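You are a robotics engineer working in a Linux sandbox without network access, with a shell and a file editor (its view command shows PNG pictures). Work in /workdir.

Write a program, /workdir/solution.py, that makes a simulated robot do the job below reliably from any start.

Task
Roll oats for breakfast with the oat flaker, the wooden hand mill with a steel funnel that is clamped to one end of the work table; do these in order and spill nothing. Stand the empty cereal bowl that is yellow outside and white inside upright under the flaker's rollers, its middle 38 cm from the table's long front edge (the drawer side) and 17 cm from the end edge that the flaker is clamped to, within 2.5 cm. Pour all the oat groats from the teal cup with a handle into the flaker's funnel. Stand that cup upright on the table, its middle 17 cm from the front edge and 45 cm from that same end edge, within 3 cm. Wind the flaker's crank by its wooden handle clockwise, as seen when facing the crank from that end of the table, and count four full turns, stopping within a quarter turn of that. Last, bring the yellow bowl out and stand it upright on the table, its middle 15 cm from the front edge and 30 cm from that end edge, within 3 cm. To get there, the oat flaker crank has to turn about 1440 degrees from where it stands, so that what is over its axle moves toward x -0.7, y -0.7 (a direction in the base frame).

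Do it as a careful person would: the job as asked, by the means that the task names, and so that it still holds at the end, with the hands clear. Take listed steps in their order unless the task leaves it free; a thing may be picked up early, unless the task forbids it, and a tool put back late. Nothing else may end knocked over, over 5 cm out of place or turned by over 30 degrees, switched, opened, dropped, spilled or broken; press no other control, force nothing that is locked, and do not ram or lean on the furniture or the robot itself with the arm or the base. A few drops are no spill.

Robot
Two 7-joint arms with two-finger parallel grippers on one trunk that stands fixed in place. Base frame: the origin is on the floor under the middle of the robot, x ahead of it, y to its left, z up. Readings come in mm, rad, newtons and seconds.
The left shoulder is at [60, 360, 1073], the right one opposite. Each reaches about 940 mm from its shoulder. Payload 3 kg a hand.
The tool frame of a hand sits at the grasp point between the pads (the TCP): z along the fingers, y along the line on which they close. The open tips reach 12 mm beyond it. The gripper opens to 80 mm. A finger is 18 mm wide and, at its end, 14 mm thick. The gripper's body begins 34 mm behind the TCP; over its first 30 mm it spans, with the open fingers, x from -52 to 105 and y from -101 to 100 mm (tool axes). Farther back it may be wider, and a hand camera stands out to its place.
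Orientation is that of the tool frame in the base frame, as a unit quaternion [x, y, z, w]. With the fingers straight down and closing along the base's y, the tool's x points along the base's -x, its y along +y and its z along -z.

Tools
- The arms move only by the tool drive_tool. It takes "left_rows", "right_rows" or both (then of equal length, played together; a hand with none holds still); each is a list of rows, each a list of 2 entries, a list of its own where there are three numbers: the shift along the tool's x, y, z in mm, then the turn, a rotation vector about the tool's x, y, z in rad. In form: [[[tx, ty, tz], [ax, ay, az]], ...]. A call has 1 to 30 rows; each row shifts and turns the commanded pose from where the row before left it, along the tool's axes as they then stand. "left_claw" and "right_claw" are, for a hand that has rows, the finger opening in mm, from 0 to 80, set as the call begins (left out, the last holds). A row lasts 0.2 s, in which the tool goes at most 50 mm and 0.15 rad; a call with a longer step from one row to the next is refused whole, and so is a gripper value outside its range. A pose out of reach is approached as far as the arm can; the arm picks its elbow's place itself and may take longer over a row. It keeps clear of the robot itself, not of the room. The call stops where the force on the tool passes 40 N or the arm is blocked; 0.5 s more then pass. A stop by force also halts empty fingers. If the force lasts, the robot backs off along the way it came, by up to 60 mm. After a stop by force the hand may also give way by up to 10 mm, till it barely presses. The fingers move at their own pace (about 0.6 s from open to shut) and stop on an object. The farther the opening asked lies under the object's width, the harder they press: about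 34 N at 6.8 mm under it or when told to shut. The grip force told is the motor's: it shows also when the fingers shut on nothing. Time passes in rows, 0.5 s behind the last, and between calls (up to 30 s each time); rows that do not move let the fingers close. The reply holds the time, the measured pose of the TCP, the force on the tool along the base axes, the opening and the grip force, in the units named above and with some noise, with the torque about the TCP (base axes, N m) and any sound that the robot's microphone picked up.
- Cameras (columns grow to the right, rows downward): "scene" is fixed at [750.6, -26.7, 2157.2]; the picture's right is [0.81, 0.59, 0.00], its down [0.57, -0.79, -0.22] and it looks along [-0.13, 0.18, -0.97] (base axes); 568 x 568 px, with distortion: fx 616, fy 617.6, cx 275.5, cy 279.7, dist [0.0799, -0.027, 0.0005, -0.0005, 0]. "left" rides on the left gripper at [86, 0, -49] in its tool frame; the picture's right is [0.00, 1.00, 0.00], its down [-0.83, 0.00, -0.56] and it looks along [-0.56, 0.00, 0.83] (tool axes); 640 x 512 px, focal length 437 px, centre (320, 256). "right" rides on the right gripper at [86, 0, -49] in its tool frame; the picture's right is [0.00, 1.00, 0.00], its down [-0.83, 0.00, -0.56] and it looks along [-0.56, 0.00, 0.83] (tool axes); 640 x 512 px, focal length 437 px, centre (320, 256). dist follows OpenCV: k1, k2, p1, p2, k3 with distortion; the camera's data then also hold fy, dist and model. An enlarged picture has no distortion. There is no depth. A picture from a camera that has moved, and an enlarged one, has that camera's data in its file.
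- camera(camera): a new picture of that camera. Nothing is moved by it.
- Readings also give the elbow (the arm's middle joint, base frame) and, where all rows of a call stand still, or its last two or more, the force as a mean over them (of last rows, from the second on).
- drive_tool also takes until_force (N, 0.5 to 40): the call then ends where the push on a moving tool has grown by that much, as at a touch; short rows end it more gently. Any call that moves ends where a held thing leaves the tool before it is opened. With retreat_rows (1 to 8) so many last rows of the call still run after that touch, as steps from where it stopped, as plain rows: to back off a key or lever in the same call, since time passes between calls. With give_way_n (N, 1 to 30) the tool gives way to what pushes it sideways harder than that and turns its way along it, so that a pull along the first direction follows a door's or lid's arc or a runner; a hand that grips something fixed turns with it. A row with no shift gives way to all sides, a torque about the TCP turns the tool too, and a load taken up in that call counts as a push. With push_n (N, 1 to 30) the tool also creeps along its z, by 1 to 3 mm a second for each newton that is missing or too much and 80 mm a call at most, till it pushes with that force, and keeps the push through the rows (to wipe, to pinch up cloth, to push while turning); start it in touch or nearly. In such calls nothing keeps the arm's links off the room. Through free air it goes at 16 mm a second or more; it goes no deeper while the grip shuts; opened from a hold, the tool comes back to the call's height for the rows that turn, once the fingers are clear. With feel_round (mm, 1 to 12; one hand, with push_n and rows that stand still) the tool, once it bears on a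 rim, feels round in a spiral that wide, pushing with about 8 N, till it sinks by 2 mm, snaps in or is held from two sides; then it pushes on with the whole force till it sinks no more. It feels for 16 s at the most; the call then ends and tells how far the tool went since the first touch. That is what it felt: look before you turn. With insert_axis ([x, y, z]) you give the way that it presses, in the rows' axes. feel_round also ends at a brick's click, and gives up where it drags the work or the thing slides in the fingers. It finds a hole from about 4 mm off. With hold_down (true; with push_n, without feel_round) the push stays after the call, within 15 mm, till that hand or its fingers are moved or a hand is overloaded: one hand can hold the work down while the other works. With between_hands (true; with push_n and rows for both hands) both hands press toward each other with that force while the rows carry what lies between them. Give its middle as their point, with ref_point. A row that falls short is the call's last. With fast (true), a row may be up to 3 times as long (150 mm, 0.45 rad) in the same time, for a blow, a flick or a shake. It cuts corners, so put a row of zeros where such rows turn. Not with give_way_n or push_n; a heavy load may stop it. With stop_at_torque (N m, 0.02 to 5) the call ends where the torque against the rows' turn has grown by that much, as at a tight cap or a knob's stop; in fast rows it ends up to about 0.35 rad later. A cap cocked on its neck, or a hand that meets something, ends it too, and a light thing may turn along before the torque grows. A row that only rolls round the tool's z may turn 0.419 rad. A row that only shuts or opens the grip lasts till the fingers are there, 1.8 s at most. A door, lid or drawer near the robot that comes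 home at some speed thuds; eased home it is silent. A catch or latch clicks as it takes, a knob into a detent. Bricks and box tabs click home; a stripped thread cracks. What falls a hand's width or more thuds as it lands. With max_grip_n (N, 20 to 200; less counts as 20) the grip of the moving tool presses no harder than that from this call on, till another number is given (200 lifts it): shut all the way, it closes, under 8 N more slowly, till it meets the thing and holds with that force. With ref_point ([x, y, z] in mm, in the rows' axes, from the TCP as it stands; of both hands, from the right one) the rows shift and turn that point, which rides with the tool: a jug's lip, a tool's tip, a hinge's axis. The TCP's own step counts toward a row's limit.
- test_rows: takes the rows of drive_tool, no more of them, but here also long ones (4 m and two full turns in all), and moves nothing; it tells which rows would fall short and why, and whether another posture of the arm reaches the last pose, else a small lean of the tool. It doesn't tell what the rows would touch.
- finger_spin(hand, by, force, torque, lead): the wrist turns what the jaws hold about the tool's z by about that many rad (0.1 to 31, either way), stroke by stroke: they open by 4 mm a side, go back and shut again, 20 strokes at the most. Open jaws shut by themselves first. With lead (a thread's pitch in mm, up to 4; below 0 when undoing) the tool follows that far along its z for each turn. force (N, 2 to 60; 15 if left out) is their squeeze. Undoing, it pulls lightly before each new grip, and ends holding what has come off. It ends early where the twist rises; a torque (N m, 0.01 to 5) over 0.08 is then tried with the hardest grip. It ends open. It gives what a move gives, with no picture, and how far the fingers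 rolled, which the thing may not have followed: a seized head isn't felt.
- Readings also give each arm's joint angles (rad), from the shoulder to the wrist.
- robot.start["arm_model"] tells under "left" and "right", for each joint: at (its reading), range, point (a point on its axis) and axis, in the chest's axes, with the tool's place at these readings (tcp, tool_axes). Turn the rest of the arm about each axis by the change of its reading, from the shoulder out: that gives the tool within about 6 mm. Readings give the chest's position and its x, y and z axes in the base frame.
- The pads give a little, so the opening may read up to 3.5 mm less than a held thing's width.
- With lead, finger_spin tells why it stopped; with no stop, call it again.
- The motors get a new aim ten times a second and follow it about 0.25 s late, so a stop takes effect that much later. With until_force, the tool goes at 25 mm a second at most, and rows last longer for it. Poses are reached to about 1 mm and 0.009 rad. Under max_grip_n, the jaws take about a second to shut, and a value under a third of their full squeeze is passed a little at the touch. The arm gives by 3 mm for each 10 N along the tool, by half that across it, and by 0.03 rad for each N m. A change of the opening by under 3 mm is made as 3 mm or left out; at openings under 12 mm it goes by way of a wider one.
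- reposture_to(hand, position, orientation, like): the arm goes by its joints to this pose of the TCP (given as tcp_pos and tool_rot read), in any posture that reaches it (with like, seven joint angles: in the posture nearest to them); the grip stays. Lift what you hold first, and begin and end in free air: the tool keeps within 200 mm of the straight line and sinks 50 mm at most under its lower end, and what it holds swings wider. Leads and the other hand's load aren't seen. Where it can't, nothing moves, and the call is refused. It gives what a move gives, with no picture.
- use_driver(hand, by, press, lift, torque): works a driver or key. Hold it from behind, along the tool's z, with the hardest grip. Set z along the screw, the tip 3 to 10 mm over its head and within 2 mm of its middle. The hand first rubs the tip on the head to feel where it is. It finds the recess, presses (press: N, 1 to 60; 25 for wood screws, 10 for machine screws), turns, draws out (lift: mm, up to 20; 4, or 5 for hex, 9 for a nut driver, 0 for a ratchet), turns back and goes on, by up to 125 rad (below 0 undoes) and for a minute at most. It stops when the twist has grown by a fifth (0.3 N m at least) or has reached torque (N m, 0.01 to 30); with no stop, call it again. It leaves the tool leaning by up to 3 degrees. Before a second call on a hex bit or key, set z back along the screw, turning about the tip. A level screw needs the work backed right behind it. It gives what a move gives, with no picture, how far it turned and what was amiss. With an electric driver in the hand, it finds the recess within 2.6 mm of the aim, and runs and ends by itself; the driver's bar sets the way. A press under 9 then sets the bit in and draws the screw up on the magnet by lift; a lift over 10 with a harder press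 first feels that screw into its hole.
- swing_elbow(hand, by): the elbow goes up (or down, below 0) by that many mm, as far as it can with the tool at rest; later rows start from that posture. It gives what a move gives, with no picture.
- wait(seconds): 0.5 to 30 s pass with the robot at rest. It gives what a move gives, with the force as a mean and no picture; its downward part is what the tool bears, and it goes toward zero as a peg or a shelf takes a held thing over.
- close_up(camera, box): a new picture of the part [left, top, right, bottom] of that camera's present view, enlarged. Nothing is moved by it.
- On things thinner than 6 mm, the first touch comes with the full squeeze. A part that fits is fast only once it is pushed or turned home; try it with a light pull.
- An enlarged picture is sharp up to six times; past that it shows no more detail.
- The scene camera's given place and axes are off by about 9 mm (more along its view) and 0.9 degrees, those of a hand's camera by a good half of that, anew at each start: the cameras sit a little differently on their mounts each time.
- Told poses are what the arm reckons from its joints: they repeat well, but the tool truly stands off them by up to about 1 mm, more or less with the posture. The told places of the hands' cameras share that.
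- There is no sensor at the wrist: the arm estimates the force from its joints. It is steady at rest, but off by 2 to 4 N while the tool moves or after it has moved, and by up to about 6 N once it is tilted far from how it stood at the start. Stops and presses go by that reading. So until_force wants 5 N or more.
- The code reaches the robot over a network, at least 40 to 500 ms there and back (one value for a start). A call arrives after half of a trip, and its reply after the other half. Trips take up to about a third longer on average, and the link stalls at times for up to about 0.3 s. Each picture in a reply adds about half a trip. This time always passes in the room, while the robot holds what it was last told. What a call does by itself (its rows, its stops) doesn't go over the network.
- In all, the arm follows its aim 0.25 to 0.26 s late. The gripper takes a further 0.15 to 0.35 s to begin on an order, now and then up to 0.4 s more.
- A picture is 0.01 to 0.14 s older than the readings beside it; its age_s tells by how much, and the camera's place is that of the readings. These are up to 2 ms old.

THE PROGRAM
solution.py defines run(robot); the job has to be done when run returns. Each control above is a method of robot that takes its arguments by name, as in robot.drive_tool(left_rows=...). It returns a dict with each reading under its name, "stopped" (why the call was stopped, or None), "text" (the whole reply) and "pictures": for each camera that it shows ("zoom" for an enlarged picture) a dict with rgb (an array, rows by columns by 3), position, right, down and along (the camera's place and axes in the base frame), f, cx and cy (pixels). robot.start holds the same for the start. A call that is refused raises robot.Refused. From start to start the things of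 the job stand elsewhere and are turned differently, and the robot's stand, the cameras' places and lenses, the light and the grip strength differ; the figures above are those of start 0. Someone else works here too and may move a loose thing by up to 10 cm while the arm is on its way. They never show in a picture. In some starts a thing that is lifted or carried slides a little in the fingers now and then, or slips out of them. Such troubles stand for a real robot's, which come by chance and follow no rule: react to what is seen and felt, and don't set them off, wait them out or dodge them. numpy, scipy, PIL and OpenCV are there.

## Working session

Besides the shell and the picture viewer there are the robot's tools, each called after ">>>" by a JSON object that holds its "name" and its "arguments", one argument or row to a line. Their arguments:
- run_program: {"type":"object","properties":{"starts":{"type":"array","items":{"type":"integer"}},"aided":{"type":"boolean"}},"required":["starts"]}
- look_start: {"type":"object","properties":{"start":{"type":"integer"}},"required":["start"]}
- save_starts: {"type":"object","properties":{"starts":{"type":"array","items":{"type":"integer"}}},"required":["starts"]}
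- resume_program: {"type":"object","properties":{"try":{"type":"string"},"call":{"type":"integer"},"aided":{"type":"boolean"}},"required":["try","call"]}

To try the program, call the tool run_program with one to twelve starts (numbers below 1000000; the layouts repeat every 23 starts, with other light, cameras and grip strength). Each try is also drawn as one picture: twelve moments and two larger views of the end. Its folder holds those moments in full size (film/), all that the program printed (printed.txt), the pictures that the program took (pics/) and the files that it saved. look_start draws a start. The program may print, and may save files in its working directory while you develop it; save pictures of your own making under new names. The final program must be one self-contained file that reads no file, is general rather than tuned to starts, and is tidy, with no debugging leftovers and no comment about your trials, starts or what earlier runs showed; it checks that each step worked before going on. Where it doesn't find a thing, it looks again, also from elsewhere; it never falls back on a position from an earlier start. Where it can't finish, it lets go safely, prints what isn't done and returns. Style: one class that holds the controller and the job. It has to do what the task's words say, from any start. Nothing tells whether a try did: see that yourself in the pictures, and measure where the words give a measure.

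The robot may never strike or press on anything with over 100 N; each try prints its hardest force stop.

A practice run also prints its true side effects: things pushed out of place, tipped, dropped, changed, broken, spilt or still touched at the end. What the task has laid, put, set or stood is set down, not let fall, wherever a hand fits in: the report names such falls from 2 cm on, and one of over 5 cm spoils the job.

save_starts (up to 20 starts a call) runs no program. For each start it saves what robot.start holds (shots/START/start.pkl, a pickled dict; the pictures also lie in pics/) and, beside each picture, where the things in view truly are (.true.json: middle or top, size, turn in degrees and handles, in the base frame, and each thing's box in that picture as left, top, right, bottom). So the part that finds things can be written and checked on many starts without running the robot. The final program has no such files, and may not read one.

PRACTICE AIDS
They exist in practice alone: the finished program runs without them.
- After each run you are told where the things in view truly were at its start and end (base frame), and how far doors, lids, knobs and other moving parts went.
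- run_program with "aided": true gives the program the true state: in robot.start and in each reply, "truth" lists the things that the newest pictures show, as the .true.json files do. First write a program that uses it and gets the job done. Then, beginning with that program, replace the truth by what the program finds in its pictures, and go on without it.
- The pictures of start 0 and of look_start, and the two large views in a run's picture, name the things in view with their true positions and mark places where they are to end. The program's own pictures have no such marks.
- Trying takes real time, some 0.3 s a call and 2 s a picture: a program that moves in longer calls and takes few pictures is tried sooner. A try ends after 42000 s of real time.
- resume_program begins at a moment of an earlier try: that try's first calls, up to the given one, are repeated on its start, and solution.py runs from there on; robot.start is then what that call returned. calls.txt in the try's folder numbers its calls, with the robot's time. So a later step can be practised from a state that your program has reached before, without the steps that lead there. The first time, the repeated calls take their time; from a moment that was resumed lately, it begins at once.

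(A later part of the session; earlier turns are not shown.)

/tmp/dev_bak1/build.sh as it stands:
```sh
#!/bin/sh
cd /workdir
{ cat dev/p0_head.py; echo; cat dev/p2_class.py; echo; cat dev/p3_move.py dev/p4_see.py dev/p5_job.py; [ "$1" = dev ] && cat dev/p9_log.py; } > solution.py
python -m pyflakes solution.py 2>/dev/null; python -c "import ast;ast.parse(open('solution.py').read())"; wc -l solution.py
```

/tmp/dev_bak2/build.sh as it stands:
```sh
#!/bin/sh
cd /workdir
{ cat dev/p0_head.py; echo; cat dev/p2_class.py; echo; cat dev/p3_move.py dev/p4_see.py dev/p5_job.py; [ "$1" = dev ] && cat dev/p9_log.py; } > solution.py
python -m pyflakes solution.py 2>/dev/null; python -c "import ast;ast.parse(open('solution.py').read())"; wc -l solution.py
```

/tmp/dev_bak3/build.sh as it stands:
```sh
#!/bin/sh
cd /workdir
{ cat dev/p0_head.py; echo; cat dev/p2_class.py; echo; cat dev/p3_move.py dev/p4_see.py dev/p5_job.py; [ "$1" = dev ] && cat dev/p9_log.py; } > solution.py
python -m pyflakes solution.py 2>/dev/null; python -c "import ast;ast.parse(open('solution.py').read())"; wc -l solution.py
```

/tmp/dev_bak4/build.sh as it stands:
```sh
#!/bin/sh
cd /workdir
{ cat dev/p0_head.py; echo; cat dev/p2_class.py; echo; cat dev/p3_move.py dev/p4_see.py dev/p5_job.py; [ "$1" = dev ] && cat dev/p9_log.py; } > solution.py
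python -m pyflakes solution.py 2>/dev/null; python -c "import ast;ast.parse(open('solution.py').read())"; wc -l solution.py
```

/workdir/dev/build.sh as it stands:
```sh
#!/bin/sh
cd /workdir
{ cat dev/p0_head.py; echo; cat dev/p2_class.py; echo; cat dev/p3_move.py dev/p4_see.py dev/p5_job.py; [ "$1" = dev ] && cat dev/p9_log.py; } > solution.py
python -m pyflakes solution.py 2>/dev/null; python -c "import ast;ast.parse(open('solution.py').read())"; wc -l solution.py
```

```bash
cd /workdir && sh dev/build.sh && wc -l solution.py && awk 'length>115' solution.py | head && sed -n 1,420p solution.py
```

```text
1376 solution.py
1376 solution.py
"""Roll oats with the oat flaker: bowl under it, pour, set the cup down, crank, bowl out.

Lengths are in mm. Unless said otherwise, places are in the table's frame: its origin is the
corner of the top where the front edge meets the flaker's end, u runs along the front edge,
v towards the back and z up. A pose is a 4 x 4 matrix.
"""
from contextlib import suppress
from itertools import chain, product

import cv2
import numpy as np
from numpy.linalg import inv, norm
from scipy.optimize import least_squares
from scipy.spatial.transform import Rotation

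U, V, UP = np.eye(3)
DEG = np.pi / 180
HANDS = ("right", "left")

# The job. The bowl's first place is (170, 380) within 25: half of that tolerance goes to standing
# it nearer to the flaker, so that the flakes fall well inside its rim.
BOWL_UNDER_ROLLERS = np.array([159.0, 384.0, 0.0])
CUP_PLACE = np.array([450.0, 170.0, 0.0])
BOWL_PLACE = np.array([300.0, 150.0, 0.0])
CRANK_TURNS = 4
TABLE_HEADING = -45 * DEG           # of u, about: over the axle the crank is to move along -v

# Sizes of the things. The flaker's are taken from the point of the table under its funnel.
TABLE_HEIGHT, TABLE_THICKNESS = 900.0, 44.0
FLAKER_SEAT = np.array([80.0, 400.0, 0.0])
FUNNEL_RADIUS, FUNNEL_TOP = 59.0, 302.0
CRANK_CENTRE = np.array([-160.0, 0.0, 175.0])       # of the circle that the handle's middle runs on
CRANK_RADIUS = 100.0
HUB_FACE, HUB_RADIUS = np.array([-125.0, 0.0, 174.0]), 11.8
RADIUS = {"bowl": 70.7, "cup": 34.3}
HEIGHT = {"bowl": 59.5, "cup": 70.0}
BOWL_WHITE, CUP_MOUTH = 68.5, 31.5                   # radii inside the rims
BOWL_WALL_SLANT = 26 * DEG
CUP_MIDDLE = np.array([10.0, 0.0, 0.0])              # between its axis and the middle of its outline
CUP_HANDLE = np.array([[42, 0, 60], [56, 0, 60], [68, 0, 56], [74, 0, 44], [71, 0, 30],
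                       [58, 0, 20], [42, 0, 15]], float)

# Obstacles, as low corner and high corner.
FLAKER_BOXES = [([-90, -46, 0], [-57, 46, 250]), ([-90, -50, 135], [66, 50, 245]),
                ([-100, -38, -120], [0, 38, 12]), ([-60, -60, 245], [60, 60, 262])]
TABLE_BOX = ([0, 0, -900], [1900, 800, 0])
ROOM_BOXES = [([395, 272, 0], [1900, 500, 16]),          # the table's middle and back, with other things
              ([398, 298, 0], [1900, 500, 55]), ([710, 265, 0], [1900, 500, 55]),
              ([312, 462, 0], [1900, 800, 130]), ([0, 515, 0], [400, 800, 130]), ([0, 640, 0], [400, 800, 220]),
              ([400, 560, 0], [1900, 800, 600]),
              ([20, 570, 600], [1900, 800, 1500]), ([220, 620, 470], [1900, 800, 600]),    # the shelves
              ([-2000, 800, -900], [2000, 900, 1500]),   # the wall
              ([-2000, 745, 0], [-80, 800, 250]),        # the door's handle
              ([-2000, -2000, -900], [2000, 800, -160])]   # all that is as low as the robot's trunk
WORK_MIDDLE = np.array([300.0, 200.0, 0.0])              # of the free part of the table
FREE_PLACES = [np.array([u, v, 0.0]) for u in (120, 210, 300) for v in (105, 195)]

# The hand, in its tool frame. The balls cover the left one; the right one is its mirror image.
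CAMERA = np.array([[0, -0.8268, -0.5625, 86], [1, 0, 0, 0], [0, -0.5625, 0.8268, -49], [0, 0, 0, 1]])
PAD_SIDE, PAD_THICKNESS, PAD_HEEL, PAD_TIP = 8.0, 9.8, -4.0, 11.3
HAND_BALLS = np.array(
    [[0, y, -55, 22] for y in range(-80, 81, 20)] + [[0, y, -72, 31] for y in (-60, -30, 0, 30, 60)]
    + [[x, y, z, 9] for x in (-11, 11) for y in (-93, 93) for z in (-42, -64, -86)]
    + [[-35, 0, -52, 20], [-35, 0, -72, 20], [93, 0, -57, 24], [55, 0, -75, 12]]
    + [[0, 60, -125, 34], [-15, -60, -95, 14], [-15, -88, -95, 12]]
    + [[0, 0, z, 52] for z in (-135, -180, -235)], float)

# Planning.
CARRY_HEIGHT = 35.0
STANDOFF = 100.0
MIN_CLEARANCE, GOOD_CLEARANCE = 6.0, 35.0
ROUTES = ((0, CARRY_HEIGHT, 0), (0.2, CARRY_HEIGHT, 80), (0.2, CARRY_HEIGHT, -80),
          (2.5, 110, 0))                                 # cost, height and bend of a carry
OPENING = {"bowl": 36.0, "cup": 80.0, "crank": 50.0}
WIDTH = {"bowl": 7.0, "cup": 67.0, "crank": 27.0}        # between the fingers that hold it
SHUT = {"bowl": 0.0, "cup": 57.0, "crank": 0.0}          # the full squeeze, without crossing a lost cup's rim
LIP_SHORT = 15.0                                         # of the funnel's middle
POUR_TILT = 125 * DEG
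MOST_SLIDE = 7.0                                         # of a cup that is still poured from
STROKE = 60 * DEG                                        # of the crank, between two grips
CRANK_SLANTS = np.array([35, 45, 55, 65]) * DEG          # of the fingers to its handle
EASY = 4.0                                               # the cost of a plan that is good enough
ATTEMPTS = 7
REST = np.array([-0.25, -0.6, 0, 1.7, 0, 2.0, -0.6])     # drawn in and turned outwards, the hand high
STILL = [[0, 0, 0], [0, 0, 0]]


def shift(offset):
    """The pose that only shifts."""
    result = np.eye(4)
    result[:3, 3] = offset
    return result


def turn(axis, angle=1.0):
    """The pose that only turns, by the rotation vector axis * angle."""
    result = np.eye(4)
    result[:3, :3] = Rotation.from_rotvec(np.multiply(axis, angle)).as_matrix()
    return result


def aim(place, z, x):
    """The pose at a place whose z axis is given and whose x axis is as near to x as can be."""
    z = z / norm(z)
    x = x - z * (x @ z)
    x = x / norm(x)
    result = shift(place)
    result[:3, :3] = np.column_stack([x, np.cross(z, x), z])
    return result


def apply(pose, points):
    """Points moved by a pose; with several poses, one set of points for each."""
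    if pose.ndim == 2:
        return points @ pose[:3, :3].T + pose[:3, 3]
    return points @ pose[:, :3, :3].transpose(0, 2, 1) + pose[:, None, :3, 3]


def level(angle):
    """Level unit vectors with these headings."""
    return np.stack([np.cos(angle), np.sin(angle), np.zeros_like(angle, float)], -1)


def heading(vector):
    return np.arctan2(vector[1], vector[0])


def wrap(angle):
    return (angle + np.pi) % (2 * np.pi) - np.pi


def apart(kind, pose, other):
    """How far two poses of a standing thing differ: in place, or for the cup at its handle."""
    spin = abs(wrap(heading(pose[:, 0]) - heading(other[:, 0]))) if kind == "cup" else 0
    return max(norm((pose - other)[:3, 3]), 50 * spin)


def upright(pose):
    """The pose stood upright on the table, with its place and heading kept."""
    return shift(pose[:3, 3] * [1, 1, 0]) @ turn(UP, heading(pose[:, 0]))


def steps_between(starts, ends, step, swing):
    """Poses along the straight ways from starts to ends, in equally many steps for all."""
    spin = Rotation.from_matrix(starts[:, :3, :3].transpose(0, 2, 1) @ ends[:, :3, :3]).as_rotvec()
    travel = ends[:, :3, 3] - starts[:, :3, 3]
    count = int(np.ceil(max(norm(travel, axis=1).max() / step, norm(spin, axis=1).max() / swing, 1)))
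    each = Rotation.from_rotvec(spin / count).as_matrix()
    poses = starts
    for _ in range(count):
        poses = poses.copy()
        poses[:, :3, :3] = poses[:, :3, :3] @ each
        poses[:, :3, 3] += travel / count
        yield poses


def grid(reach, step, dimensions=2):
    """Offsets within reach, evenly spaced over the first two or all three axes."""
    line = np.arange(-int(reach / step), int(reach / step) + 1) * step
    return np.stack(np.meshgrid(line, line, line if dimensions == 3 else [0.0]), -1).reshape(-1, 3)


def share(scores, least):
    """The mean of the scores that are not NaN, counting at least the share least of them all."""
    return np.nansum(scores, -1) / np.maximum(np.isfinite(scores).sum(-1), least * scores.shape[-1])


def smooth_round(scores):
    """Scores for angles all round, each evened out with its neighbours."""
    return np.convolve(np.tile(scores, 3), np.hanning(9) / 4, "same")[len(scores):-len(scores)]


def spots_at(kind, place):
    """The poses in which a thing may stand with its middle at a place, each with a cost. The cup's
    middle lies a little towards its handle, which is to keep out of the bowl's way."""
    if kind == "bowl":
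        return [(0, shift(place) @ turn(UP, angle * DEG)) for angle in range(0, 360, 30)]
    return [(0, shift(place) @ turn(UP, angle * DEG) @ shift(-CUP_MIDDLE)) for angle in range(-120, 121, 20)]


def lifting_way(low, high):
    """Poses of the cup on its way from the table to a pose over the funnel, round the flaker's head."""
    away = (low - high)[:3, 3] * [1, 1, 0]
    spin = wrap(heading(high[:, 0]) - heading(low[:, 0]))
    beside = high[:3, 3] + away * min(1, 190 / max(norm(away), 1))
    return [shift(UP * max(low[2, 3], 90)) @ upright(low),
            shift(beside) @ turn(UP, heading(low[:, 0]) + 0.8 * spin), high]


def distances(points, boxes, cylinders=()):
    """From each point to the nearest of these boxes and upright cylinders."""
    x, y, z = np.moveaxis(points.astype(np.float32), -1, 0)
    square = np.full(x.shape, np.inf, np.float32)
    for box in boxes:
        square = np.minimum(square, sum(np.maximum(np.maximum(low - at, at - high), 0) ** 2
                                        for low, high, at in zip(*box, (x, y, z))))
    for cx, cy, radius, bottom, top in cylinders:
        square = np.minimum(square, np.maximum(np.hypot(x - cx, y - cy) - radius, 0) ** 2
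                            + np.maximum(np.maximum(bottom - z, z - top), 0) ** 2)
    return np.sqrt(square)


def thing_balls(kind):
    """Balls (middle, radius) that cover the bowl's or the cup's outline, in its own frame."""
    ring = level(np.arange(12) * 30 * DEG)
    rim = np.c_[ring * (RADIUS[kind] - 3) + UP * (HEIGHT[kind] - 3), np.full(12, 5)]
    foot = np.c_[ring[::2] * 26 + UP * 5, np.full(6, 6)]
    if kind == "bowl":
        return np.vstack([rim, foot, np.c_[ring * 50 + UP * 28, np.full(12, 6)]])
    return np.vstack([rim, foot, np.c_[CUP_HANDLE, np.full(len(CUP_HANDLE), 7)]])



class OatRoller:
    """The controller of both arms, and the job."""

    def __init__(self, robot):
        self.robot = robot
        self.state = dict(robot.start)
        self.chest = shift(robot.start["chest position"])
        self.chest[:3, :3] = np.transpose(robot.start["chest axes"])
        self.arms = {hand: self.arm_model(robot.start["arm_model"][hand]) for hand in HANDS}
        self.command = {hand: self.read_pose(hand) for hand in HANDS}      # in the base frame
        self.table = shift([300, 0, TABLE_HEIGHT]) @ turn(UP, TABLE_HEADING)   # ahead, till it is seen
        self.flaker = FLAKER_SEAT.copy()
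        self.mounts = {name: np.eye(4) for name in ("scene",) + HANDS}     # the cameras' errors
        self.things = {}                # poses of the bowl and the cup where they stand
        self.from_afar = {}             # and where the scene's camera last showed them
        self.held = None                # hand, kind and the thing's pose in the tool frame
        self.denied = {hand: [] for hand in HANDS}                         # postures that were not reached
        self.crank_angle = 0.0          # from hanging down, in the way that it is to be wound
        self.random = np.random.default_rng(0)

    # ---- The arms' geometry ----

    @staticmethod
    def arm_model(told):
        """Each joint as a twist matrix, with the arm's other data as arrays."""
        arm = {key: np.array(told[key], float) for key in ("at", "range", "point", "axis")}
        arm["axis"] /= norm(arm["axis"], axis=1, keepdims=True)
        arm["twist"] = np.zeros((7, 4, 4))
        for twist, axis, point in zip(arm["twist"], arm["axis"], arm["point"]):
            twist[:3, :3] = np.cross(np.eye(3), axis)
            twist[:3, 3] = np.cross(point, axis)
        x, _, z = np.array(told["tool_axes"])
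        arm["tool"] = aim(told["tcp"], z, x)
        return arm

    def forward(self, hand, joints):
        """For each posture: the tool's pose, and the joints' points and axes."""
        arm = self.arms[hand]
        link = inv(self.table) @ self.chest
        angles = (joints - arm["at"]).T[:, :, None, None]
        points, axes = [], []
        for angle, twist, axis, point in zip(angles, arm["twist"], arm["axis"], arm["point"]):
            link = link @ (np.eye(4) + np.sin(angle) * twist + (1 - np.cos(angle)) * (twist @ twist))
            points.append(link[:, :3, :3] @ point + link[:, :3, 3])
            axes.append(link[:, :3, :3] @ axis)
        return link @ arm["tool"], np.stack(points, 1), np.stack(axes, 1)

    def track(self, hand, joints, targets, rounds, damping=1e-5):
        """Postures that reach the targets by the least joint motion, as the arm itself moves,
        and by how much they miss."""
        low, high = self.arms[hand]["range"].T
        for done in range(rounds + 1):
            tool, points, axes = self.forward(hand, joints)
            twist = np.cross(tool[:, :3, :3], targets[:, :3, :3], axis=1).sum(2) / 2
            error = np.c_[(targets - tool)[:, :3, 3] / 1000, twist]
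            if done == rounds:
                return joints, norm((targets - tool)[:, :3] * [100, 100, 100, 1], axis=(1, 2))
            jacobian = np.concatenate([np.cross(axes, tool[:, None, :3, 3] - points) / 1000, axes], 2)
            square = jacobian.transpose(0, 2, 1) @ jacobian + damping * np.eye(6)
            step = (jacobian @ np.linalg.solve(square, error[..., None]))[..., 0]
            step /= np.maximum(1, np.abs(step).max(1, keepdims=True) / 0.4)
            joints = np.clip(joints + step, low, high)

    def body(self, hand, joints, opening=80.0, load=None):
        """Balls that cover the arm, the hand and its load: middles for each posture, and radii."""
        tool, points, axes = self.forward(hand, joints)
        shoulder, upper, elbow, wrist = (points[:, index] for index in (0, 2, 3, 4))
        forearm = axes[:, 4] * np.sign(((wrist - elbow) * axes[:, 4]).sum(1, keepdims=True))
        links = [(shoulder + upper) / 2, upper, elbow]
        links += [wrist - forearm * back for back in (380, 290, 200, 110)]
        links += [wrist + axes[:, 5] * side for side in (-70, 0, 70)]
        fingers = [[0, side * (opening / 2 + out), z, size]
                   for side in (-1, 1) for out, z, size in ((7, 3, 11), (13, -20, 13))]
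        balls = np.vstack([HAND_BALLS * [1, 1 if hand == "left" else -1, 1, 1], fingers])
        middles = [np.stack(links, 1), apply(tool, balls[:, :3])]
        radii = [[85] * 3, [75] * 4, [62] * 3, balls[:, 3]]
        if load is not None:
            middles.append(apply(tool, load[0]))
            radii.append(load[1])
        return np.concatenate(middles, 1), np.concatenate(radii)

    def obstacles(self, hand, ignore=()):
        """What the hand must keep off: boxes, upright cylinders, and balls on the other arm."""
        boxes = ROOM_BOXES + [self.flaker + np.array(box) for box in FLAKER_BOXES]
        axle = self.flaker + CRANK_CENTRE
        if "crank" in ignore:
            boxes.append((axle + [35, -110, -110], axle + [70, 110, 110]))
        else:
            grip = self.crank_point(self.crank_angle)
            boxes.append((np.minimum(axle, grip) - [38, 16, 16], np.maximum(axle, grip) + [70, 16, 16]))
        cylinders = [(*self.flaker[:2], FUNNEL_RADIUS + 1, 260, FUNNEL_TOP)]
        for kind, pose in self.things.items():
            if kind not in ignore:
                cylinders.append((*pose[:2, 3], RADIUS[kind] + 1, 0, HEIGHT[kind]))
                if kind == "cup":
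                    cylinders += [(*apply(pose, U * out)[:2], 12, 0, 66) for out in (48, 70)]
        other = HANDS[1 - HANDS.index(hand)]
        middles, radii = self.body(other, self.joints(other)[None])
        tool, points, axes = (part[0] for part in self.forward(other, self.joints(other)[None]))
        foot = points[1] + np.vstack([np.outer((-65, 0, 65), axes[1]), np.outer((-90, -180), UP)])
        balls = np.vstack([np.c_[middles[0], radii + 15][radii > 50], np.c_[foot, [62] * 5], [*tool[:3, 3], 130]])
        return np.array(boxes, np.float32), np.array(cylinders, np.float32), balls

    def clearance(self, hand, joints, obstacles, opening=80.0, load=None):
        """For each posture, the least gap to the obstacles and to the arm's own foot."""
        middles, radii = self.body(hand, joints, opening, load)
        boxes, cylinders, balls = obstacles
        gap = distances(middles, boxes, cylinders)
        large = radii > 20
        to_other = norm(middles[:, large, None] - balls[:, :3], axis=3) - balls[:, 3]
        gap[:, large] = np.minimum(gap[:, large], to_other.min(2))
        sx, sy, sz = self.shoulder(hand)
        gap[:, 6:] = np.minimum(gap[:, 6:], distances(middles[:, 6:], (), [(sx, sy, 0, -900, sz)]) - 110)
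        own = len(radii) - (0 if load is None else len(load[1]))
        over_table = distances(middles[:, :own], [TABLE_BOX]) - radii[:own]
        return np.minimum((gap - radii).min(1), 1.5 * over_table.min(1))

    def strain(self, hand, joints, gap):
        """How poor postures are: near a joint's end, stretched, folded or near an obstacle."""
        low, high = self.arms[hand]["range"].T
        room = np.minimum(joints - low, high - joints)
        cost = (np.maximum(0.5 - room, 0) ** 2).sum(1) * 10
        cost += np.maximum(1.05 - joints[:, 3], 0) ** 2 * 12 + np.maximum(joints[:, 5] - 2.2, 0) ** 2 * 5
        cost += np.maximum(np.abs(joints[:, [0, 2, 4]]) - 1.3, 0).sum(1) * 0.3
        cost += np.maximum(1 - gap / GOOD_CLEARANCE, 0) ** 2 * 3
        possible = (room.min(1) > 0.12) & (joints[:, 3] > 0.68) & (gap > MIN_CLEARANCE)
        return np.where(possible, cost, np.inf)

    def shoulder(self, hand):
        return apply(inv(self.table) @ self.chest, self.arms[hand]["point"][0])

    def crank_point(self, angle):
        return self.flaker + CRANK_CENTRE + CRANK_RADIUS * (np.sin(angle) * V - np.cos(angle) * UP)

    # ---- Planning ----
    # A plan is a dict: its cost, the arm's first posture, the posture and the pose at which it
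    # ends so far, and whatever its stages have noted in it.

    def plans_here(self, hand, **notes):
        """The one plan that begins where the arm is."""
        return [dict(notes, hand=hand, cost=0.0, joints=self.joints(hand), pose=self.commanded(hand))]

    def plans_from(self, hand, options, opening=80.0, ignore=()):
        """Plans that begin at the options' poses, in the postures that reach them."""
        arm = self.arms[hand]
        shoulder = self.shoulder(hand)
        options = [option for option in options if norm(option["pose"][:3, 3] - shoulder) < 950]
        seeds, targets = [], []
        for option in options:
            ahead = heading(self.table[:3, :3] @ (apply(option["pose"], -200 * UP) - shoulder))
            for swivel, roll in product((-0.9, 0.0, 0.9), (-2.7, -0.8, 1.1)):
                seeds.append([ahead * arm["axis"][0, 2] + swivel, -0.1, -swivel, 1.9, 0, 1.2, roll])
                targets.append(option["pose"])
        if not seeds:
            return []
        joints, miss = self.track(hand, np.array(seeds), np.array(targets), 22, damping=1e-3)
        gap = self.clearance(hand, joints, self.obstacles(hand, ignore), opening)
        cost = np.where(miss < 2, self.strain(hand, joints, gap), np.inf)
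        cost += np.abs(joints - self.joints(hand)).sum(1) * 0.03
        cost += sum(2.5 * (norm(joints - posture, axis=1) < 0.6) for posture in self.denied[hand])
        plans = []
        for index, option in enumerate(options):
            kept = []
            for seed in 9 * index + np.argsort(cost[9 * index:9 * index + 9]):
                if np.isfinite(cost[seed]) and all(norm(joints[seed] - other) > 0.5 for other in kept):
                    kept.append(joints[seed])
                    plans.append(dict(option, hand=hand, cost=option.get("cost", 0) + cost[seed],
                                      first=joints[seed], joints=joints[seed]))
        return sorted(plans, key=lambda plan: plan["cost"])

    def extend(self, plans, name, options, opening=80.0, carried=None, ignore=(), keep=60):
        """The best plans that go on by one stage. options(plan) yields the stage's ways, each
        as a cost, a list of tool poses (noted under the stage's name) and further notes."""
        grown = [dict(plan, **notes, **{name: way}, cost=plan["cost"] + cost, pose=way[-1], parent=index)
                 for index, plan in enumerate(plans) for cost, way, notes in options(plan)]
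        if not grown:
            return []
        hand = plans[0]["hand"]
        obstacles = self.obstacles(hand, ignore + (carried,))
        joints = np.array([plan["joints"] for plan in grown])
        ways = np.array([[plans[plan["parent"]]["pose"]] + plan[name] for plan in grown])
        worst, effort = np.zeros((2, len(grown)))
        if carried:         # a side on which it already stands close to something must not keep it there
            balls = thing_balls(carried)
            room = distances(apply(self.things[carried], balls[:, :3]), *obstacles[:2]) - balls[:, 3]
            balls = balls[room > min(MIN_CLEARANCE + 3, np.median(room) - 1)]
            grips = np.array([plan["grip"] for plan in grown])
        for leg in range(ways.shape[1] - 1):
            for targets in steps_between(ways[:, leg], ways[:, leg + 1], 35, 0.2):
                alive = np.flatnonzero(np.isfinite(worst))
                if not len(alive):
                    return []
                reached, miss = self.track(hand, joints[alive], targets[alive], 3)
                load = (apply(grips[alive], balls[:, :3]), balls[:, 3]) if carried else None
                gap = self.clearance(hand, reached, obstacles, opening, load)
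                jump = np.abs(reached - joints[alive]).max(1)
                strain = self.strain(hand, reached, gap) + np.maximum(jump - 0.3, 0) * 5
                worst[alive] = np.maximum(worst[alive], np.where(miss < 2, strain, np.inf))
                effort[alive] += jump * 0.08
                joints[alive] = reached
        for plan, cost, end in zip(grown, worst + effort, joints):
            plan.update(cost=plan["cost"] + cost, joints=end)
        grown = sorted((plan for plan in grown if np.isfinite(plan["cost"])), key=lambda plan: plan["cost"])
        children, best = {}, []
        for plan in grown:
            children[plan["parent"]] = children.get(plan["parent"], 0) + 1
            if children[plan["parent"]] <= max(3, keep // len(plans)):
```

```bash
cd /workdir && sed -n 420,900p solution.py
```

```text
            if children[plan["parent"]] <= max(3, keep // len(plans)):
                best.append(plan)
        return best[:keep]

    @staticmethod
    def grips(kind, to_pour=False):
        """The ways to hold a thing, each as a cost and the thing's pose in the tool frame."""
        if kind == "bowl":      # a pinch of its wall, the hand leaning along the rim to keep off the flaker
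            for around, lean, side in product(np.arange(0, 360, 10) * DEG, (20, 40, 50), (1, -1)):
                out = level(around)
                down = -np.sin(BOWL_WALL_SLANT) * out - np.cos(BOWL_WALL_SLANT) * UP
                wall = out * (RADIUS["bowl"] - 2) + UP * HEIGHT["bowl"] + down * 15
                yield abs(lean - 40) / 50, inv(aim(wall, down, side * np.cross(UP, out)) @ turn(V, lean * DEG))
            return
        slopes = (20, 28, 36, 45) if to_pour else (30, 45, 60, 75)
        for off, slope in product((0, 36, -36, 18, -18, 54, -54), slopes):
            along = np.cos(slope * DEG) * level(off * DEG) - np.sin(slope * DEG) * UP
            depth, short = np.interp(slope, (45, 75), (15, 23)), np.interp(slope, (35, 75), (7, 4))
            grasp = aim(UP * (HEIGHT["cup"] - depth) - along * short, along, UP)
            cost = 2.0 * (off % 36 > 0)       # its wall is flatter at every tenth of its round
            yield cost, inv(grasp)
            if slope > 70:
                yield cost + 0.3, inv(turn(UP, np.pi) @ grasp)

    def plan_approach(self, hand, kind, options, keep):
        """Plans that come up to the options' poses along the open fingers."""
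        options = [dict(option, pose=option["pose"] @ shift(-STANDOFF * UP)) for option in options]
        return self.extend(self.plans_from(hand, options, OPENING[kind]), "approach",
                           lambda plan: [(0, [plan["pose"] @ shift(STANDOFF * UP)], {})],
                           OPENING[kind], ignore=(kind,), keep=keep)

    def plan_pick(self, hand, kind, to_pour=False):
        """Plans that come up to a thing and grasp it."""
        options = [dict(cost=cost, grip=grip, pose=self.things[kind] @ inv(grip))
                   for cost, grip in self.grips(kind, to_pour)]
        return self.plan_approach(hand, kind, options, keep=150 if kind == "bowl" else 80)

    def plan_carry(self, plans, kind, spots):
        """Plans that go on to stand the held thing at one of the spots, and to draw the hand back."""
        def ways(plan):
            start, tool = plan["pose"] @ plan["grip"], inv(plan["grip"])
            here, facing = start[:3, 3], heading(start[:, 0])
            for cost, spot in spots:
                there, spin = spot[:3, 3], wrap(heading(spot[:, 0]) - facing)
                if here[2] > 150:
                    routes = [(0, lifting_way(spot, start)[1::-1])]
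                else:
                    aside = np.cross(UP, there - here) / max(norm(there - here), 1.0)
                    lifted = shift(UP * max(here[2], CARRY_HEIGHT)) @ upright(start)
                    routes = [(extra, [lifted, shift((here + there) / 2 * [1, 1, 0] + aside * bend + UP * height)
                                       @ turn(UP, facing + spin / 2)]) for extra, height, bend in ROUTES]
                for extra, route in routes:
                    way = route + [shift(UP * CARRY_HEIGHT) @ spot, spot]
                    yield cost + extra, [pose @ tool for pose in way], dict(spot=spot)

        plans = self.extend(plans, "carry", ways, WIDTH[kind], kind)
        return self.extend(plans, "retreat", lambda plan: [(0, [plan["pose"] @ shift(-STANDOFF * UP)], {})],
                           OPENING[kind], ignore=(kind,))

    def over_funnel(self, facing, grip):
        """The pose of the upright cup before it is tipped, a little short of the funnel's middle."""
        fingers = level(facing + heading(grip[2]))
        return shift(self.flaker - fingers * 45 + UP * (FUNNEL_TOP + 26)) @ turn(UP, facing)

    def pouring_pose(self, facing, lip, gap, tilt):
        """The cup tilted to pour over its rim at the angle lip from its handle, gap over the funnel."""
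        ahead = level(facing + lip)
        height = FUNNEL_TOP + gap + HEIGHT["cup"] * max(np.cos(tilt), 0)
        return (shift(self.flaker - ahead * LIP_SHORT + UP * height) @ turn(np.cross(UP, ahead), tilt)
                @ shift(-ahead * RADIUS["cup"] - UP * HEIGHT["cup"]) @ turn(UP, facing))

    def plan_raise(self, plans):
        """Plans that go on to bring the held cup over the funnel."""
        def ways(plan):
            start = plan["pose"] @ plan["grip"]
            for spin in np.arange(-120, 121, 15) * DEG:
                high = self.over_funnel(heading(start[:, 0]) + spin, plan["grip"])
                yield 0, [pose @ inv(plan["grip"]) for pose in lifting_way(start, high)], {}

        return self.extend(plans, "raise", ways, WIDTH["cup"], "cup", keep=500)

    def plan_tip(self, plans, tilt=POUR_TILT):
        """Plans that go on to tip the cup over the funnel, clear of its handle, and to right it."""
        def ways(plan):
            facing, tool = heading((plan["pose"] @ plan["grip"])[:, 0]), inv(plan["grip"])
            for off, gap in product((10, -10, 25, -25, 45, -45, 65, -65), (16, 26)):
                lip = wrap(heading(tool[:, 2]) + off * DEG)
                if abs(lip) > 50 * DEG:
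                    way = [self.pouring_pose(facing, lip, gap, part) @ tool for part in np.linspace(0, tilt, 7)]
                    cost = gap / 30 - 0.5 + 2.5 * (abs(off) > 45)      # groats may catch beside a finger
                    yield cost, way, dict(lip=(facing, lip, gap), upright=plan["pose"])

        plans = self.extend(plans, "tip", ways, WIDTH["cup"], "cup")
        return self.extend(plans, "right", lambda plan: [(0, plan["tip"][-2::-1] + [plan["upright"]], {})],
                           WIDTH["cup"], "cup", keep=30)

    def pouring_spots(self):
        """Spots from which one of the hands can take the cup and pour, found from the pour backwards."""
        spots = {}
        for hand in HANDS:
            options = [dict(cost=cost, grip=grip, pose=self.over_funnel(facing, grip) @ inv(grip))
                       for (cost, grip), facing in product(self.grips("cup", True), np.arange(0, 360, 15) * DEG)]
            plans = self.plan_tip(self.plans_from(hand, options, WIDTH["cup"])[:500])
            for plan in self.plan_carry(plans, "cup", self.free_spots("cup")):
                spots.setdefault(plan["spot"].tobytes(), (plan["cost"], plan["spot"]))
        return sorted(spots.values(), key=lambda spot: spot[0])[:12]

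    def free_spots(self, kind, cost=0.0, shun=()):
        """Spots on the free part of the table, off the places to shun."""
        return [(cost + norm(place - FREE_PLACES[-1]) / 500, shift(place) @ turn(UP, angle * DEG))
                for place in FREE_PLACES if all(norm(place - other) > reach for other, reach in shun)
                for angle in range(0, 360, 30 if kind == "cup" else 60)]

    def best_plan(self, planner):
        """The best plan of either hand, or None. planner(hand) gives that hand's plans."""
        plans = []
        for hand in HANDS:
            plans += planner(hand)[:1]
            if plans and plans[0]["cost"] < EASY:
                break
        return min(plans, key=lambda plan: plan["cost"], default=None)

    def crank_pose(self, angle, roll, slant):
        """The tool on the crank's handle: slanted to the axle, and rolled about it."""
        along = np.cos(slant) * U - np.sin(slant) * UP
        return shift(self.crank_point(angle)) @ turn(U, roll) @ aim(-4 * along, along, -U)

    def crank_stroke(self, start, end, roll, slant):
        """The poses of one stroke, in which the hand turns with the handle."""
        return [self.crank_pose(angle, roll + angle - start, slant) for angle in np.linspace(start, end, 10)]

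    def stroke_ends(self, goal):
        """The crank's angles from here to the goal, about a stroke apart."""
        return np.linspace(self.crank_angle, goal, max(round((goal - self.crank_angle) / STROKE), 1) + 1)

    def plan_crank(self, hand, goal):
        """Plans that come up to the crank's handle and wind it."""
        options = [dict(pose=self.crank_pose(self.crank_angle, *hold), holds=[hold])
                   for hold in product(np.arange(-180, 180, 15) * DEG, CRANK_SLANTS)]
        return self.plan_strokes(self.plan_approach(hand, "crank", options, keep=80), goal, keep=80)

    def plan_strokes(self, plans, goal, keep=30):
        """Plans that go on with the strokes of the next turn, or with as many as the hand can do.
        Each stroke's hold on the handle is much like the one before."""
        def ways(plan):
            for change in ((0, 0), (25, 0), (-25, 0), (0, 10), (0, -10)):
                hold = plan["holds"][-1] + np.multiply(change, DEG)
                if np.isclose(hold[1], CRANK_SLANTS).any():
                    way = self.crank_stroke(start, end, *hold)[::3]
                    yield 0.03 * any(change), way, dict(holds=plan["holds"] + [hold])

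        angles, furthest = self.stroke_ends(goal)[:7], []
        for done, (start, end) in enumerate(zip(angles, angles[1:]), 1):
            plans = self.extend(plans, "stroke", ways, OPENING["crank"], ignore=("crank",), keep=keep)
            undone = len(angles) - 1 - done
            furthest = [dict(plan, cost=6 * plan["cost"] / done + 10 * undone) for plan in plans] or furthest
        return furthest

    def plan_leave(self, hand):
        """Plans that roll the open fingers round the crank's handle and draw them back from it."""
        def ways(plan):
            handle = shift(apply(plan["pose"], 4 * UP))
            for roll in np.arange(-120, 61, 30) * DEG:
                rolled = handle @ turn(U, roll) @ inv(handle) @ plan["pose"]
                yield abs(roll) / 2, [rolled, rolled @ shift(-STANDOFF * UP)], {}

        return self.extend(self.plans_here(hand), "leave", ways, OPENING["crank"], ignore=("crank",))

    # ---- Moving ----

    def read_pose(self, hand):
        """The tool's measured pose in the base frame."""
        pose = shift(self.state[hand + "_tcp_pos"])
        pose[:3, :3] = Rotation.from_quat(self.state[hand + "_tool_rot"]).as_matrix()
        return pose

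    def pose(self, hand):
        return inv(self.table) @ self.read_pose(hand)

    def commanded(self, hand):
        return inv(self.table) @ self.command[hand]

    def joints(self, hand):
        return np.array(self.state[hand + "_joint angles"], float)

    def width(self, hand):
        return self.state[hand + "_width"]

    def rows(self, hand, way, step, swing):
        """The rows that lead along a way of tool poses, and the pose after each."""
        poses = [self.commanded(hand)]
        for end in way:
            poses += [pose[0] for pose in steps_between(poses[-1][None], end[None], step, swing)]
        moves = [inv(before) @ after for before, after in zip(poses, poses[1:])]
        return [[move[:3, 3].tolist(), Rotation.from_matrix(move[:3, :3]).as_rotvec().tolist()]
                for move in moves], poses[1:]

    def move(self, hand, way, step=30.0, swing=0.1, give=5.0, **options):
        """Drive the tool along a way. Returns whether it got to within give of the end."""
        rows, poses = self.rows(hand, way, step, swing)
        for first in range(0, len(rows), 30):
            part = rows[first:first + 30]
            self.state.update(self.robot.drive_tool(**{hand + "_rows": part}, **options))
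            self.command[hand] = self.table @ poses[first + len(part) - 1]
            off = inv(self.command[hand]) @ self.read_pose(hand)
            if (self.state["stopped"] or norm(off[:3, 3]) > give
                    or Rotation.from_matrix(off[:3, :3]).magnitude() > 0.01 * give):
                self.command[hand] = self.read_pose(hand)
                return False
        return True

    def set_fingers(self, hand, opening):
        self.state.update(self.robot.drive_tool(**{hand + "_rows": [STILL] * 4, hand + "_claw": opening}))
        if self.state["stopped"]:
            self.command[hand] = self.read_pose(hand)

    def follows(self, hand, way):
        """Whether the arm, as it stands, tells that it can follow this way."""
        rows, _ = self.rows(hand, way, 1000, 2)
        return "fall short" not in self.robot.test_rows(**{hand + "_rows": rows})["text"]

    def link_costs(self, hand, ends, starts, goals):
        """What the straight ways by the joints from starts to goals cost, as links of a route
        between two ends. Near these the arm may come as close to things as it is there."""
        obstacles, opening = self.obstacles(hand), self.width(hand)
        dense = np.linspace(starts, goals, 24).reshape(-1, 7)
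        at_ends, gaps = (self.clearance(hand, joints, obstacles, opening) for joints in (ends, dense))
        end_places, places = (self.forward(hand, joints)[0][:, :3, 3] for joints in (ends, dense))
        wanted = np.minimum((at_ends + norm(places[:, None] - end_places, axis=2) / 5).min(1), 60)
        least = np.minimum(np.maximum(wanted - 30, at_ends.min()), 15) - 3
        cost = np.where(gaps > least, np.maximum(wanted - gaps, 0) / 8, np.inf)
        cost += sum(norm(dense - posture, axis=1) < 0.3 for posture in self.denied[hand])
        return cost.reshape(24, -1).max(0) + np.abs(goals - starts).max(1)

    def route(self, hand, goal):
        """Postures that lead to a goal on a clear way, or None. The way may lift the hand at either
        end; if that is not enough, it goes by random postures round about."""
        ends = np.array([self.joints(hand), goal])
        tools = self.forward(hand, ends)[0]
        likely = np.vstack([ends, REST] + [self.track(hand, ends, shift(UP * rise) @ tools, 12, damping=1e-2)[0]
                                           for rise in (100, 200, 320)])
        best, route = np.inf, None
        for count in (0, 300, 300, 300):
            one, other = self.random.choice(likely, (2, count))
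            drawn = one + (other - one) * self.random.random((count, 1)) + self.random.normal(0, 0.3, (count, 7))
            nodes = np.vstack([likely, drawn])
            gaps = self.clearance(hand, nodes, self.obstacles(hand))
            nodes = np.vstack([ends, nodes[2:][self.strain(hand, nodes, gaps)[2:] < 4]])
            out, back = (self.link_costs(hand, ends, end[None], nodes) for end in ends)
            to_start, to_goal = np.abs(nodes - ends[:, None]).max(2)
            firsts, seconds = np.transpose(list(product(np.argsort(out + to_goal / 2)[:18],
                                                        np.argsort(back + to_start / 2)[:18])))
            costs = out[firsts] + self.link_costs(hand, ends, nodes[firsts], nodes[seconds]) + back[seconds]
            costs += 0.1 * (firsts > 1) + 0.1 * ((seconds > 1) & (seconds != firsts))
            if costs.min() < best:
                best, route = costs.min(), nodes[[0, firsts[costs.argmin()], seconds[costs.argmin()], 1]]
            if best < to_goal[0] + 2.5:
                break
        return route

    def travel(self, hand, goal):
        """Bring the empty hand into a posture by its joints. Returns whether it got there."""
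        route = self.route(hand, goal)
        if route is None:
            self.denied[hand].append(goal)
            return False
        for start, end in zip(route, route[1:]):
            for joints in np.linspace(start, end, int(np.ceil(np.abs(end - start).max())) + 1)[1:]:
                before = self.joints(hand)
                if not self.reposture(hand, joints):
                    self.denied[hand] += [joints, goal]
                    if norm(self.joints(hand) - before) > 0.05:
                        self.reposture(hand, before)
                    return False
        return True

    def reposture(self, hand, joints):
        target = self.table @ self.forward(hand, joints[None])[0][0]
        try:
            self.state.update(self.robot.reposture_to(
                hand=hand, position=target[:3, 3].tolist(), like=joints.tolist(),
                orientation=Rotation.from_matrix(target[:3, :3]).as_quat().tolist()))
        except self.robot.Refused:
            return False
        there = not self.state["stopped"] and norm((self.read_pose(hand) - target)[:3, 3]) < 3
        self.command[hand] = target if there else self.read_pose(hand)
        return there

    def ease_off(self, hand):
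        """Shift the hand a little to where it has most room, on a way that brings it no nearer to things."""
        obstacles, opening = self.obstacles(hand), self.width(hand)
        ends = np.array([shift(offset) @ self.commanded(hand) for offset in grid(70, 35, 3)])
        joints = np.tile(self.joints(hand), (len(ends), 1))
        least = min(self.clearance(hand, joints[:1], obstacles, opening)[0] - 1, GOOD_CLEARANCE)
        clear = np.ones(len(ends), bool)
        for targets in steps_between(np.tile(self.commanded(hand), (len(ends), 1, 1)), ends, 10, 1):
            joints, miss = self.track(hand, joints, targets, 3)
            gaps = self.clearance(hand, joints, obstacles, opening)
            clear &= (gaps > least) & (miss < 2)
        if clear.any():
            self.move(hand, [ends[clear][gaps[clear].argmax()]], step=15, until_force=12)

    def rest(self, *hands):
        """Draw these arms, or both, in and out of the way."""
        for hand in hands or sorted(HANDS, key=lambda hand: -self.pose(hand)[2, 3]):
            for attempt in range(ATTEMPTS):
                if attempt:
                    self.ease_off(hand)
                if np.abs(self.joints(hand) - REST).max() < 0.25 or self.travel(hand, REST):
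                    break
            else:
                raise RuntimeError(f"the {hand} arm has no clear way back")
    # ---- Seeing ----

    def view(self, name, picture=None):
        """A camera's picture as layers that bring out the things, with the camera's data."""
        picture = picture or self.robot.camera(camera=name)["pictures"][name]
        rgb = cv2.GaussianBlur(np.asarray(picture["rgb"], np.float32), (0, 0), 0.7) + 8
        red, green, blue = cv2.split(rgb)
        total = red + green + blue
        told = aim(picture["position"], np.array(picture["along"]), np.array(picture["right"]))
        view = dict(name=name, told=told, focal=np.array([picture["f"], picture.get("fy", picture["f"])]),
                    centre=np.array([picture["cx"], picture["cy"]]) - 0.5, dist=picture.get("dist", (0, 0)),
                    colour=np.log(rgb), light=np.log(total), blue=np.log(blue),
                    teal=(np.minimum(green, blue) - red) / (total + 30), grey=(blue - red) / (blue + red))
        if name in HANDS:
            view["opening"] = self.width(name)
            view["pads"] = view["light"].copy()
            hidden = np.zeros(total.shape, np.uint8)
            for side in (-1, 1):
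                corners = [[x, side * (view["opening"] / 2 + y), z] for x in (-12, 12)
                           for y, z in ((-2, 15), (17, 15), (-2, -25), (30, -25))]
                outline = self.pixels(view, apply(self.owner_pose(view, "hand"), np.array(corners)))
                cv2.fillConvexPoly(hidden, cv2.convexHull(outline.astype(np.int32)), 1)
            for layer in ("colour", "light", "blue", "teal", "grey"):
                view[layer][hidden > 0] = np.nan
        return view

    def eye(self, view):
        """The camera's true pose, as far as it is known."""
        return inv(self.table) @ view["told"] @ self.mounts[view["name"]]

    def owner_pose(self, view, owner):
        """The pose of the table, of the flaker, or of the hand that took the picture."""
        if owner == "hand":
            return inv(self.table) @ view["told"] @ inv(CAMERA)
        return shift(self.flaker) if owner == "flaker" else np.eye(4)

    def pixels(self, view, points):
        local = apply(inv(self.eye(view)), points)
        flat = local[..., :2] / np.maximum(local[..., 2:], 1e-3)
        square = np.minimum((flat ** 2).sum(-1, keepdims=True), 2)
        flat = flat * (1 + view["dist"][0] * square + view["dist"][1] * square ** 2)
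        return np.clip(flat * view["focal"] + view["centre"], -2000, 2000).astype(np.float32)

    def sample(self, view, layer, points):
        """A layer's values where the points show; NaN where they are not in sight."""
        where = self.pixels(view, points).reshape(-1, points.shape[-2], 2)
        parts = [cv2.remap(view[layer], where[first:first + 30000], None, cv2.INTER_LINEAR,
                           borderMode=cv2.BORDER_CONSTANT, borderValue=(np.nan,) * 4)
                 for first in range(0, len(where), 30000)]
        return np.concatenate(parts).reshape(points.shape[:-1] + view[layer].shape[2:])

    def contrast(self, view, layer, points, across, full):
        """For each point, by what share of full the layer drops from -across to +across."""
        drop = self.sample(view, layer, points - across) - self.sample(view, layer, points + across)
        return np.clip((norm(drop, axis=-1) if layer == "colour" else drop) / full, -0.3, 1)

    def pad_edges(self, view):
        """Edges of the dark finger pads: points, the way into the dark, and the way along."""
        edges = []
        for side in (-1, 1):
            back = side * (view["opening"] / 2 + PAD_THICKNESS)
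            edges += [([PAD_SIDE, back, z], -side * V, UP) for z in np.linspace(PAD_HEEL + 2, PAD_TIP - 2, 7)]
            edges += [([PAD_SIDE, back - side * y, PAD_TIP], -UP, V) for y in np.linspace(2, 7, 5)]
        return np.array(edges, float).transpose(1, 0, 2)

    def table_edges(self, view):
        """The table's edges near its corner, the lower ones too where they show: points, out and along."""
        eye = self.eye(view)[:3, 3]
        edges = []
        for along, out, lengths in ((U, -V, np.arange(30, 700, 25)), (V, -U, np.arange(30, 330, 15))):
            for depth in (0, TABLE_THICKNESS) if eye @ out > 0 else (0,):
                edges += [(along * length - UP * depth, out, along) for length in lengths]
        return np.array(edges).transpose(1, 0, 2)

    @staticmethod
    def funnel_edges():
        """The funnel's rim, on the flaker: points, out and along."""
        out = level(np.arange(40) * 9 * DEG)
        return np.array([out * FUNNEL_RADIUS + UP * FUNNEL_TOP, out, np.cross(UP, out)])

    @staticmethod
    def hub_edges():
        """The outline of the crank's steel hub, on the flaker: points, out and along."""
        out = np.roll(level(np.arange(24) * 15 * DEG), 1, axis=1)
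        return np.array([HUB_FACE + out * HUB_RADIUS, out, np.cross(U, out)])

    def find_pads(self, views):
        """Set a hand camera's place by where the hand's own finger pads show."""
        name = views[0]["name"]
        for reach, step in ((21, 1.6), (2, 0.5)):
            offsets = grid(reach, step, 3)
            score = 0
            for view in views:
                points, across, _ = self.pad_edges(view)
                hand = self.owner_pose(view, "hand")
                moved = apply(hand, points) - (offsets @ self.eye(view)[:3, :3].T)[:, None]
                score += share(self.contrast(view, "pads", moved, across @ hand[:3, :3].T * step, 0.6), 1.0)
            self.mounts[name] = self.mounts[name] @ shift(offsets[score.argmax()])
            if step > 1:
                quality = score.max() / len(views)
        return quality

    def find_funnel(self, view, near, reach):
        """The likeliest places of the flaker, by the funnel's dark steel disc, with their scores."""
        rim, out, _ = self.funnel_edges()[:, ::2]
        places = near + grid(reach, 4 if reach > 100 else 2)
        edge = share(self.contrast(view, "grey", places[:, None] + rim, out * 4.5, 0.2), 0.8)
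        places, edge = places[edge > 0.3], edge[edge > 0.3]
        if not len(places):
            return []
        inside = self.sample(view, "light", places[:, None] + np.vstack([rim - out * 14, rim - out * 32]))
        around = np.nan_to_num(self.sample(view, "light", places[:, None] + rim + out * 25), nan=6).mean(1)
        score = edge * np.minimum(((inside < around[:, None]).mean(1) + 0.1) / 0.6, 1)
        found = []
        for index in np.argsort(-score)[:300]:
            if all(norm(places[index] - place) > 40 for _, place in found):
                found.append((score[index], places[index]))
        return found[:3]

    def aim_by_funnel(self, view):
        """Turn a camera on its mount till the funnel shows where it is known to be."""
        for _, place in self.find_funnel(view, self.flaker, 70)[:1]:
            seen, known = apply(inv(self.eye(view)), np.array([place, self.flaker]) + UP * FUNNEL_TOP)
            self.mounts[view["name"]] = self.mounts[view["name"]] @ turn(np.cross(seen, known) / (seen @ known))

    def find_heading(self, views):
        """Turn the table's frame about the flaker till its edges lie on those in the pictures."""
        angles = np.arange(-20, 20.1, 0.4) * DEG
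        turns = np.array([shift(self.flaker) @ turn(UP, angle) @ shift(-self.flaker) for angle in angles])
        score = 0
        for view in views:
            points, out, _ = self.table_edges(view)
            score += np.nansum(self.contrast(view, "colour", apply(turns, points), out * 7, 0.35), 1)
        self.table = self.table @ turns[score.argmax()]

    def sight_edges(self, view, owner, layer, edges, reach):
        """Rays from the camera to the strongest steps of a layer within reach across the edges."""
        points, across, along = edges
        pose = self.owner_pose(view, owner)
        offsets = np.linspace(-reach, reach, 41)
        length = {"table": 8.0, "flaker": 2.0, "hand": 0.4}[owner]
        spots = points[:, None] + across[:, None] * offsets[:, None]
        profile = sum(self.sample(view, layer, apply(pose, spots + along[:, None] * length * side))
                      for side in (-1, -0.5, 0, 0.5, 1)) / 5
        drop = profile[:, :-4] - profile[:, 4:]
        drop = norm(drop, axis=-1) if layer == "colour" else drop
        seen = np.isfinite(drop).all(1)
        found = spots[seen, drop[seen].argmax(1) + 2]
        rays = apply(inv(self.eye(view)) @ pose, found)
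        return view, owner, points[seen], along[seen], rays / norm(rays, axis=1, keepdims=True)

    def adjust(self, views):
        """Fit the table, the flaker's seat and the cameras' mounts to the edges in the pictures.
        Returns for the table, the flaker and the hands what share of their edges then fits."""
        def misses(values, sights):
            self.table = shift(values[:3] + UP * TABLE_HEIGHT) @ turn(UP, values[3])
            self.flaker = FLAKER_SEAT + [*values[4:6], 0]
            for name, error in zip(self.mounts, values[6:].reshape(3, 6)):
                self.mounts[name] = shift(error[:3]) @ turn(error[3:])
            result = []
            for view, owner, points, along, rays in sights:
                local = inv(self.eye(view)) @ self.owner_pose(view, owner)
                normal = np.cross(apply(local, points), along @ local[:3, :3].T)
                result.append((normal * rays).sum(1) / norm(normal, axis=1) * view["focal"][0])
            return result

        spread = np.r_[1e4, 1e4, 1, 10, 1, 2, 6, 6, 12, [0.6 * DEG] * 3, ([3, 3, 6] + [0.35 * DEG] * 3) * 2]
        values = np.concatenate([self.table[:3, 3] - UP * TABLE_HEIGHT, [heading(self.table[:, 0])],
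                                 (self.flaker - FLAKER_SEAT)[:2]]
```

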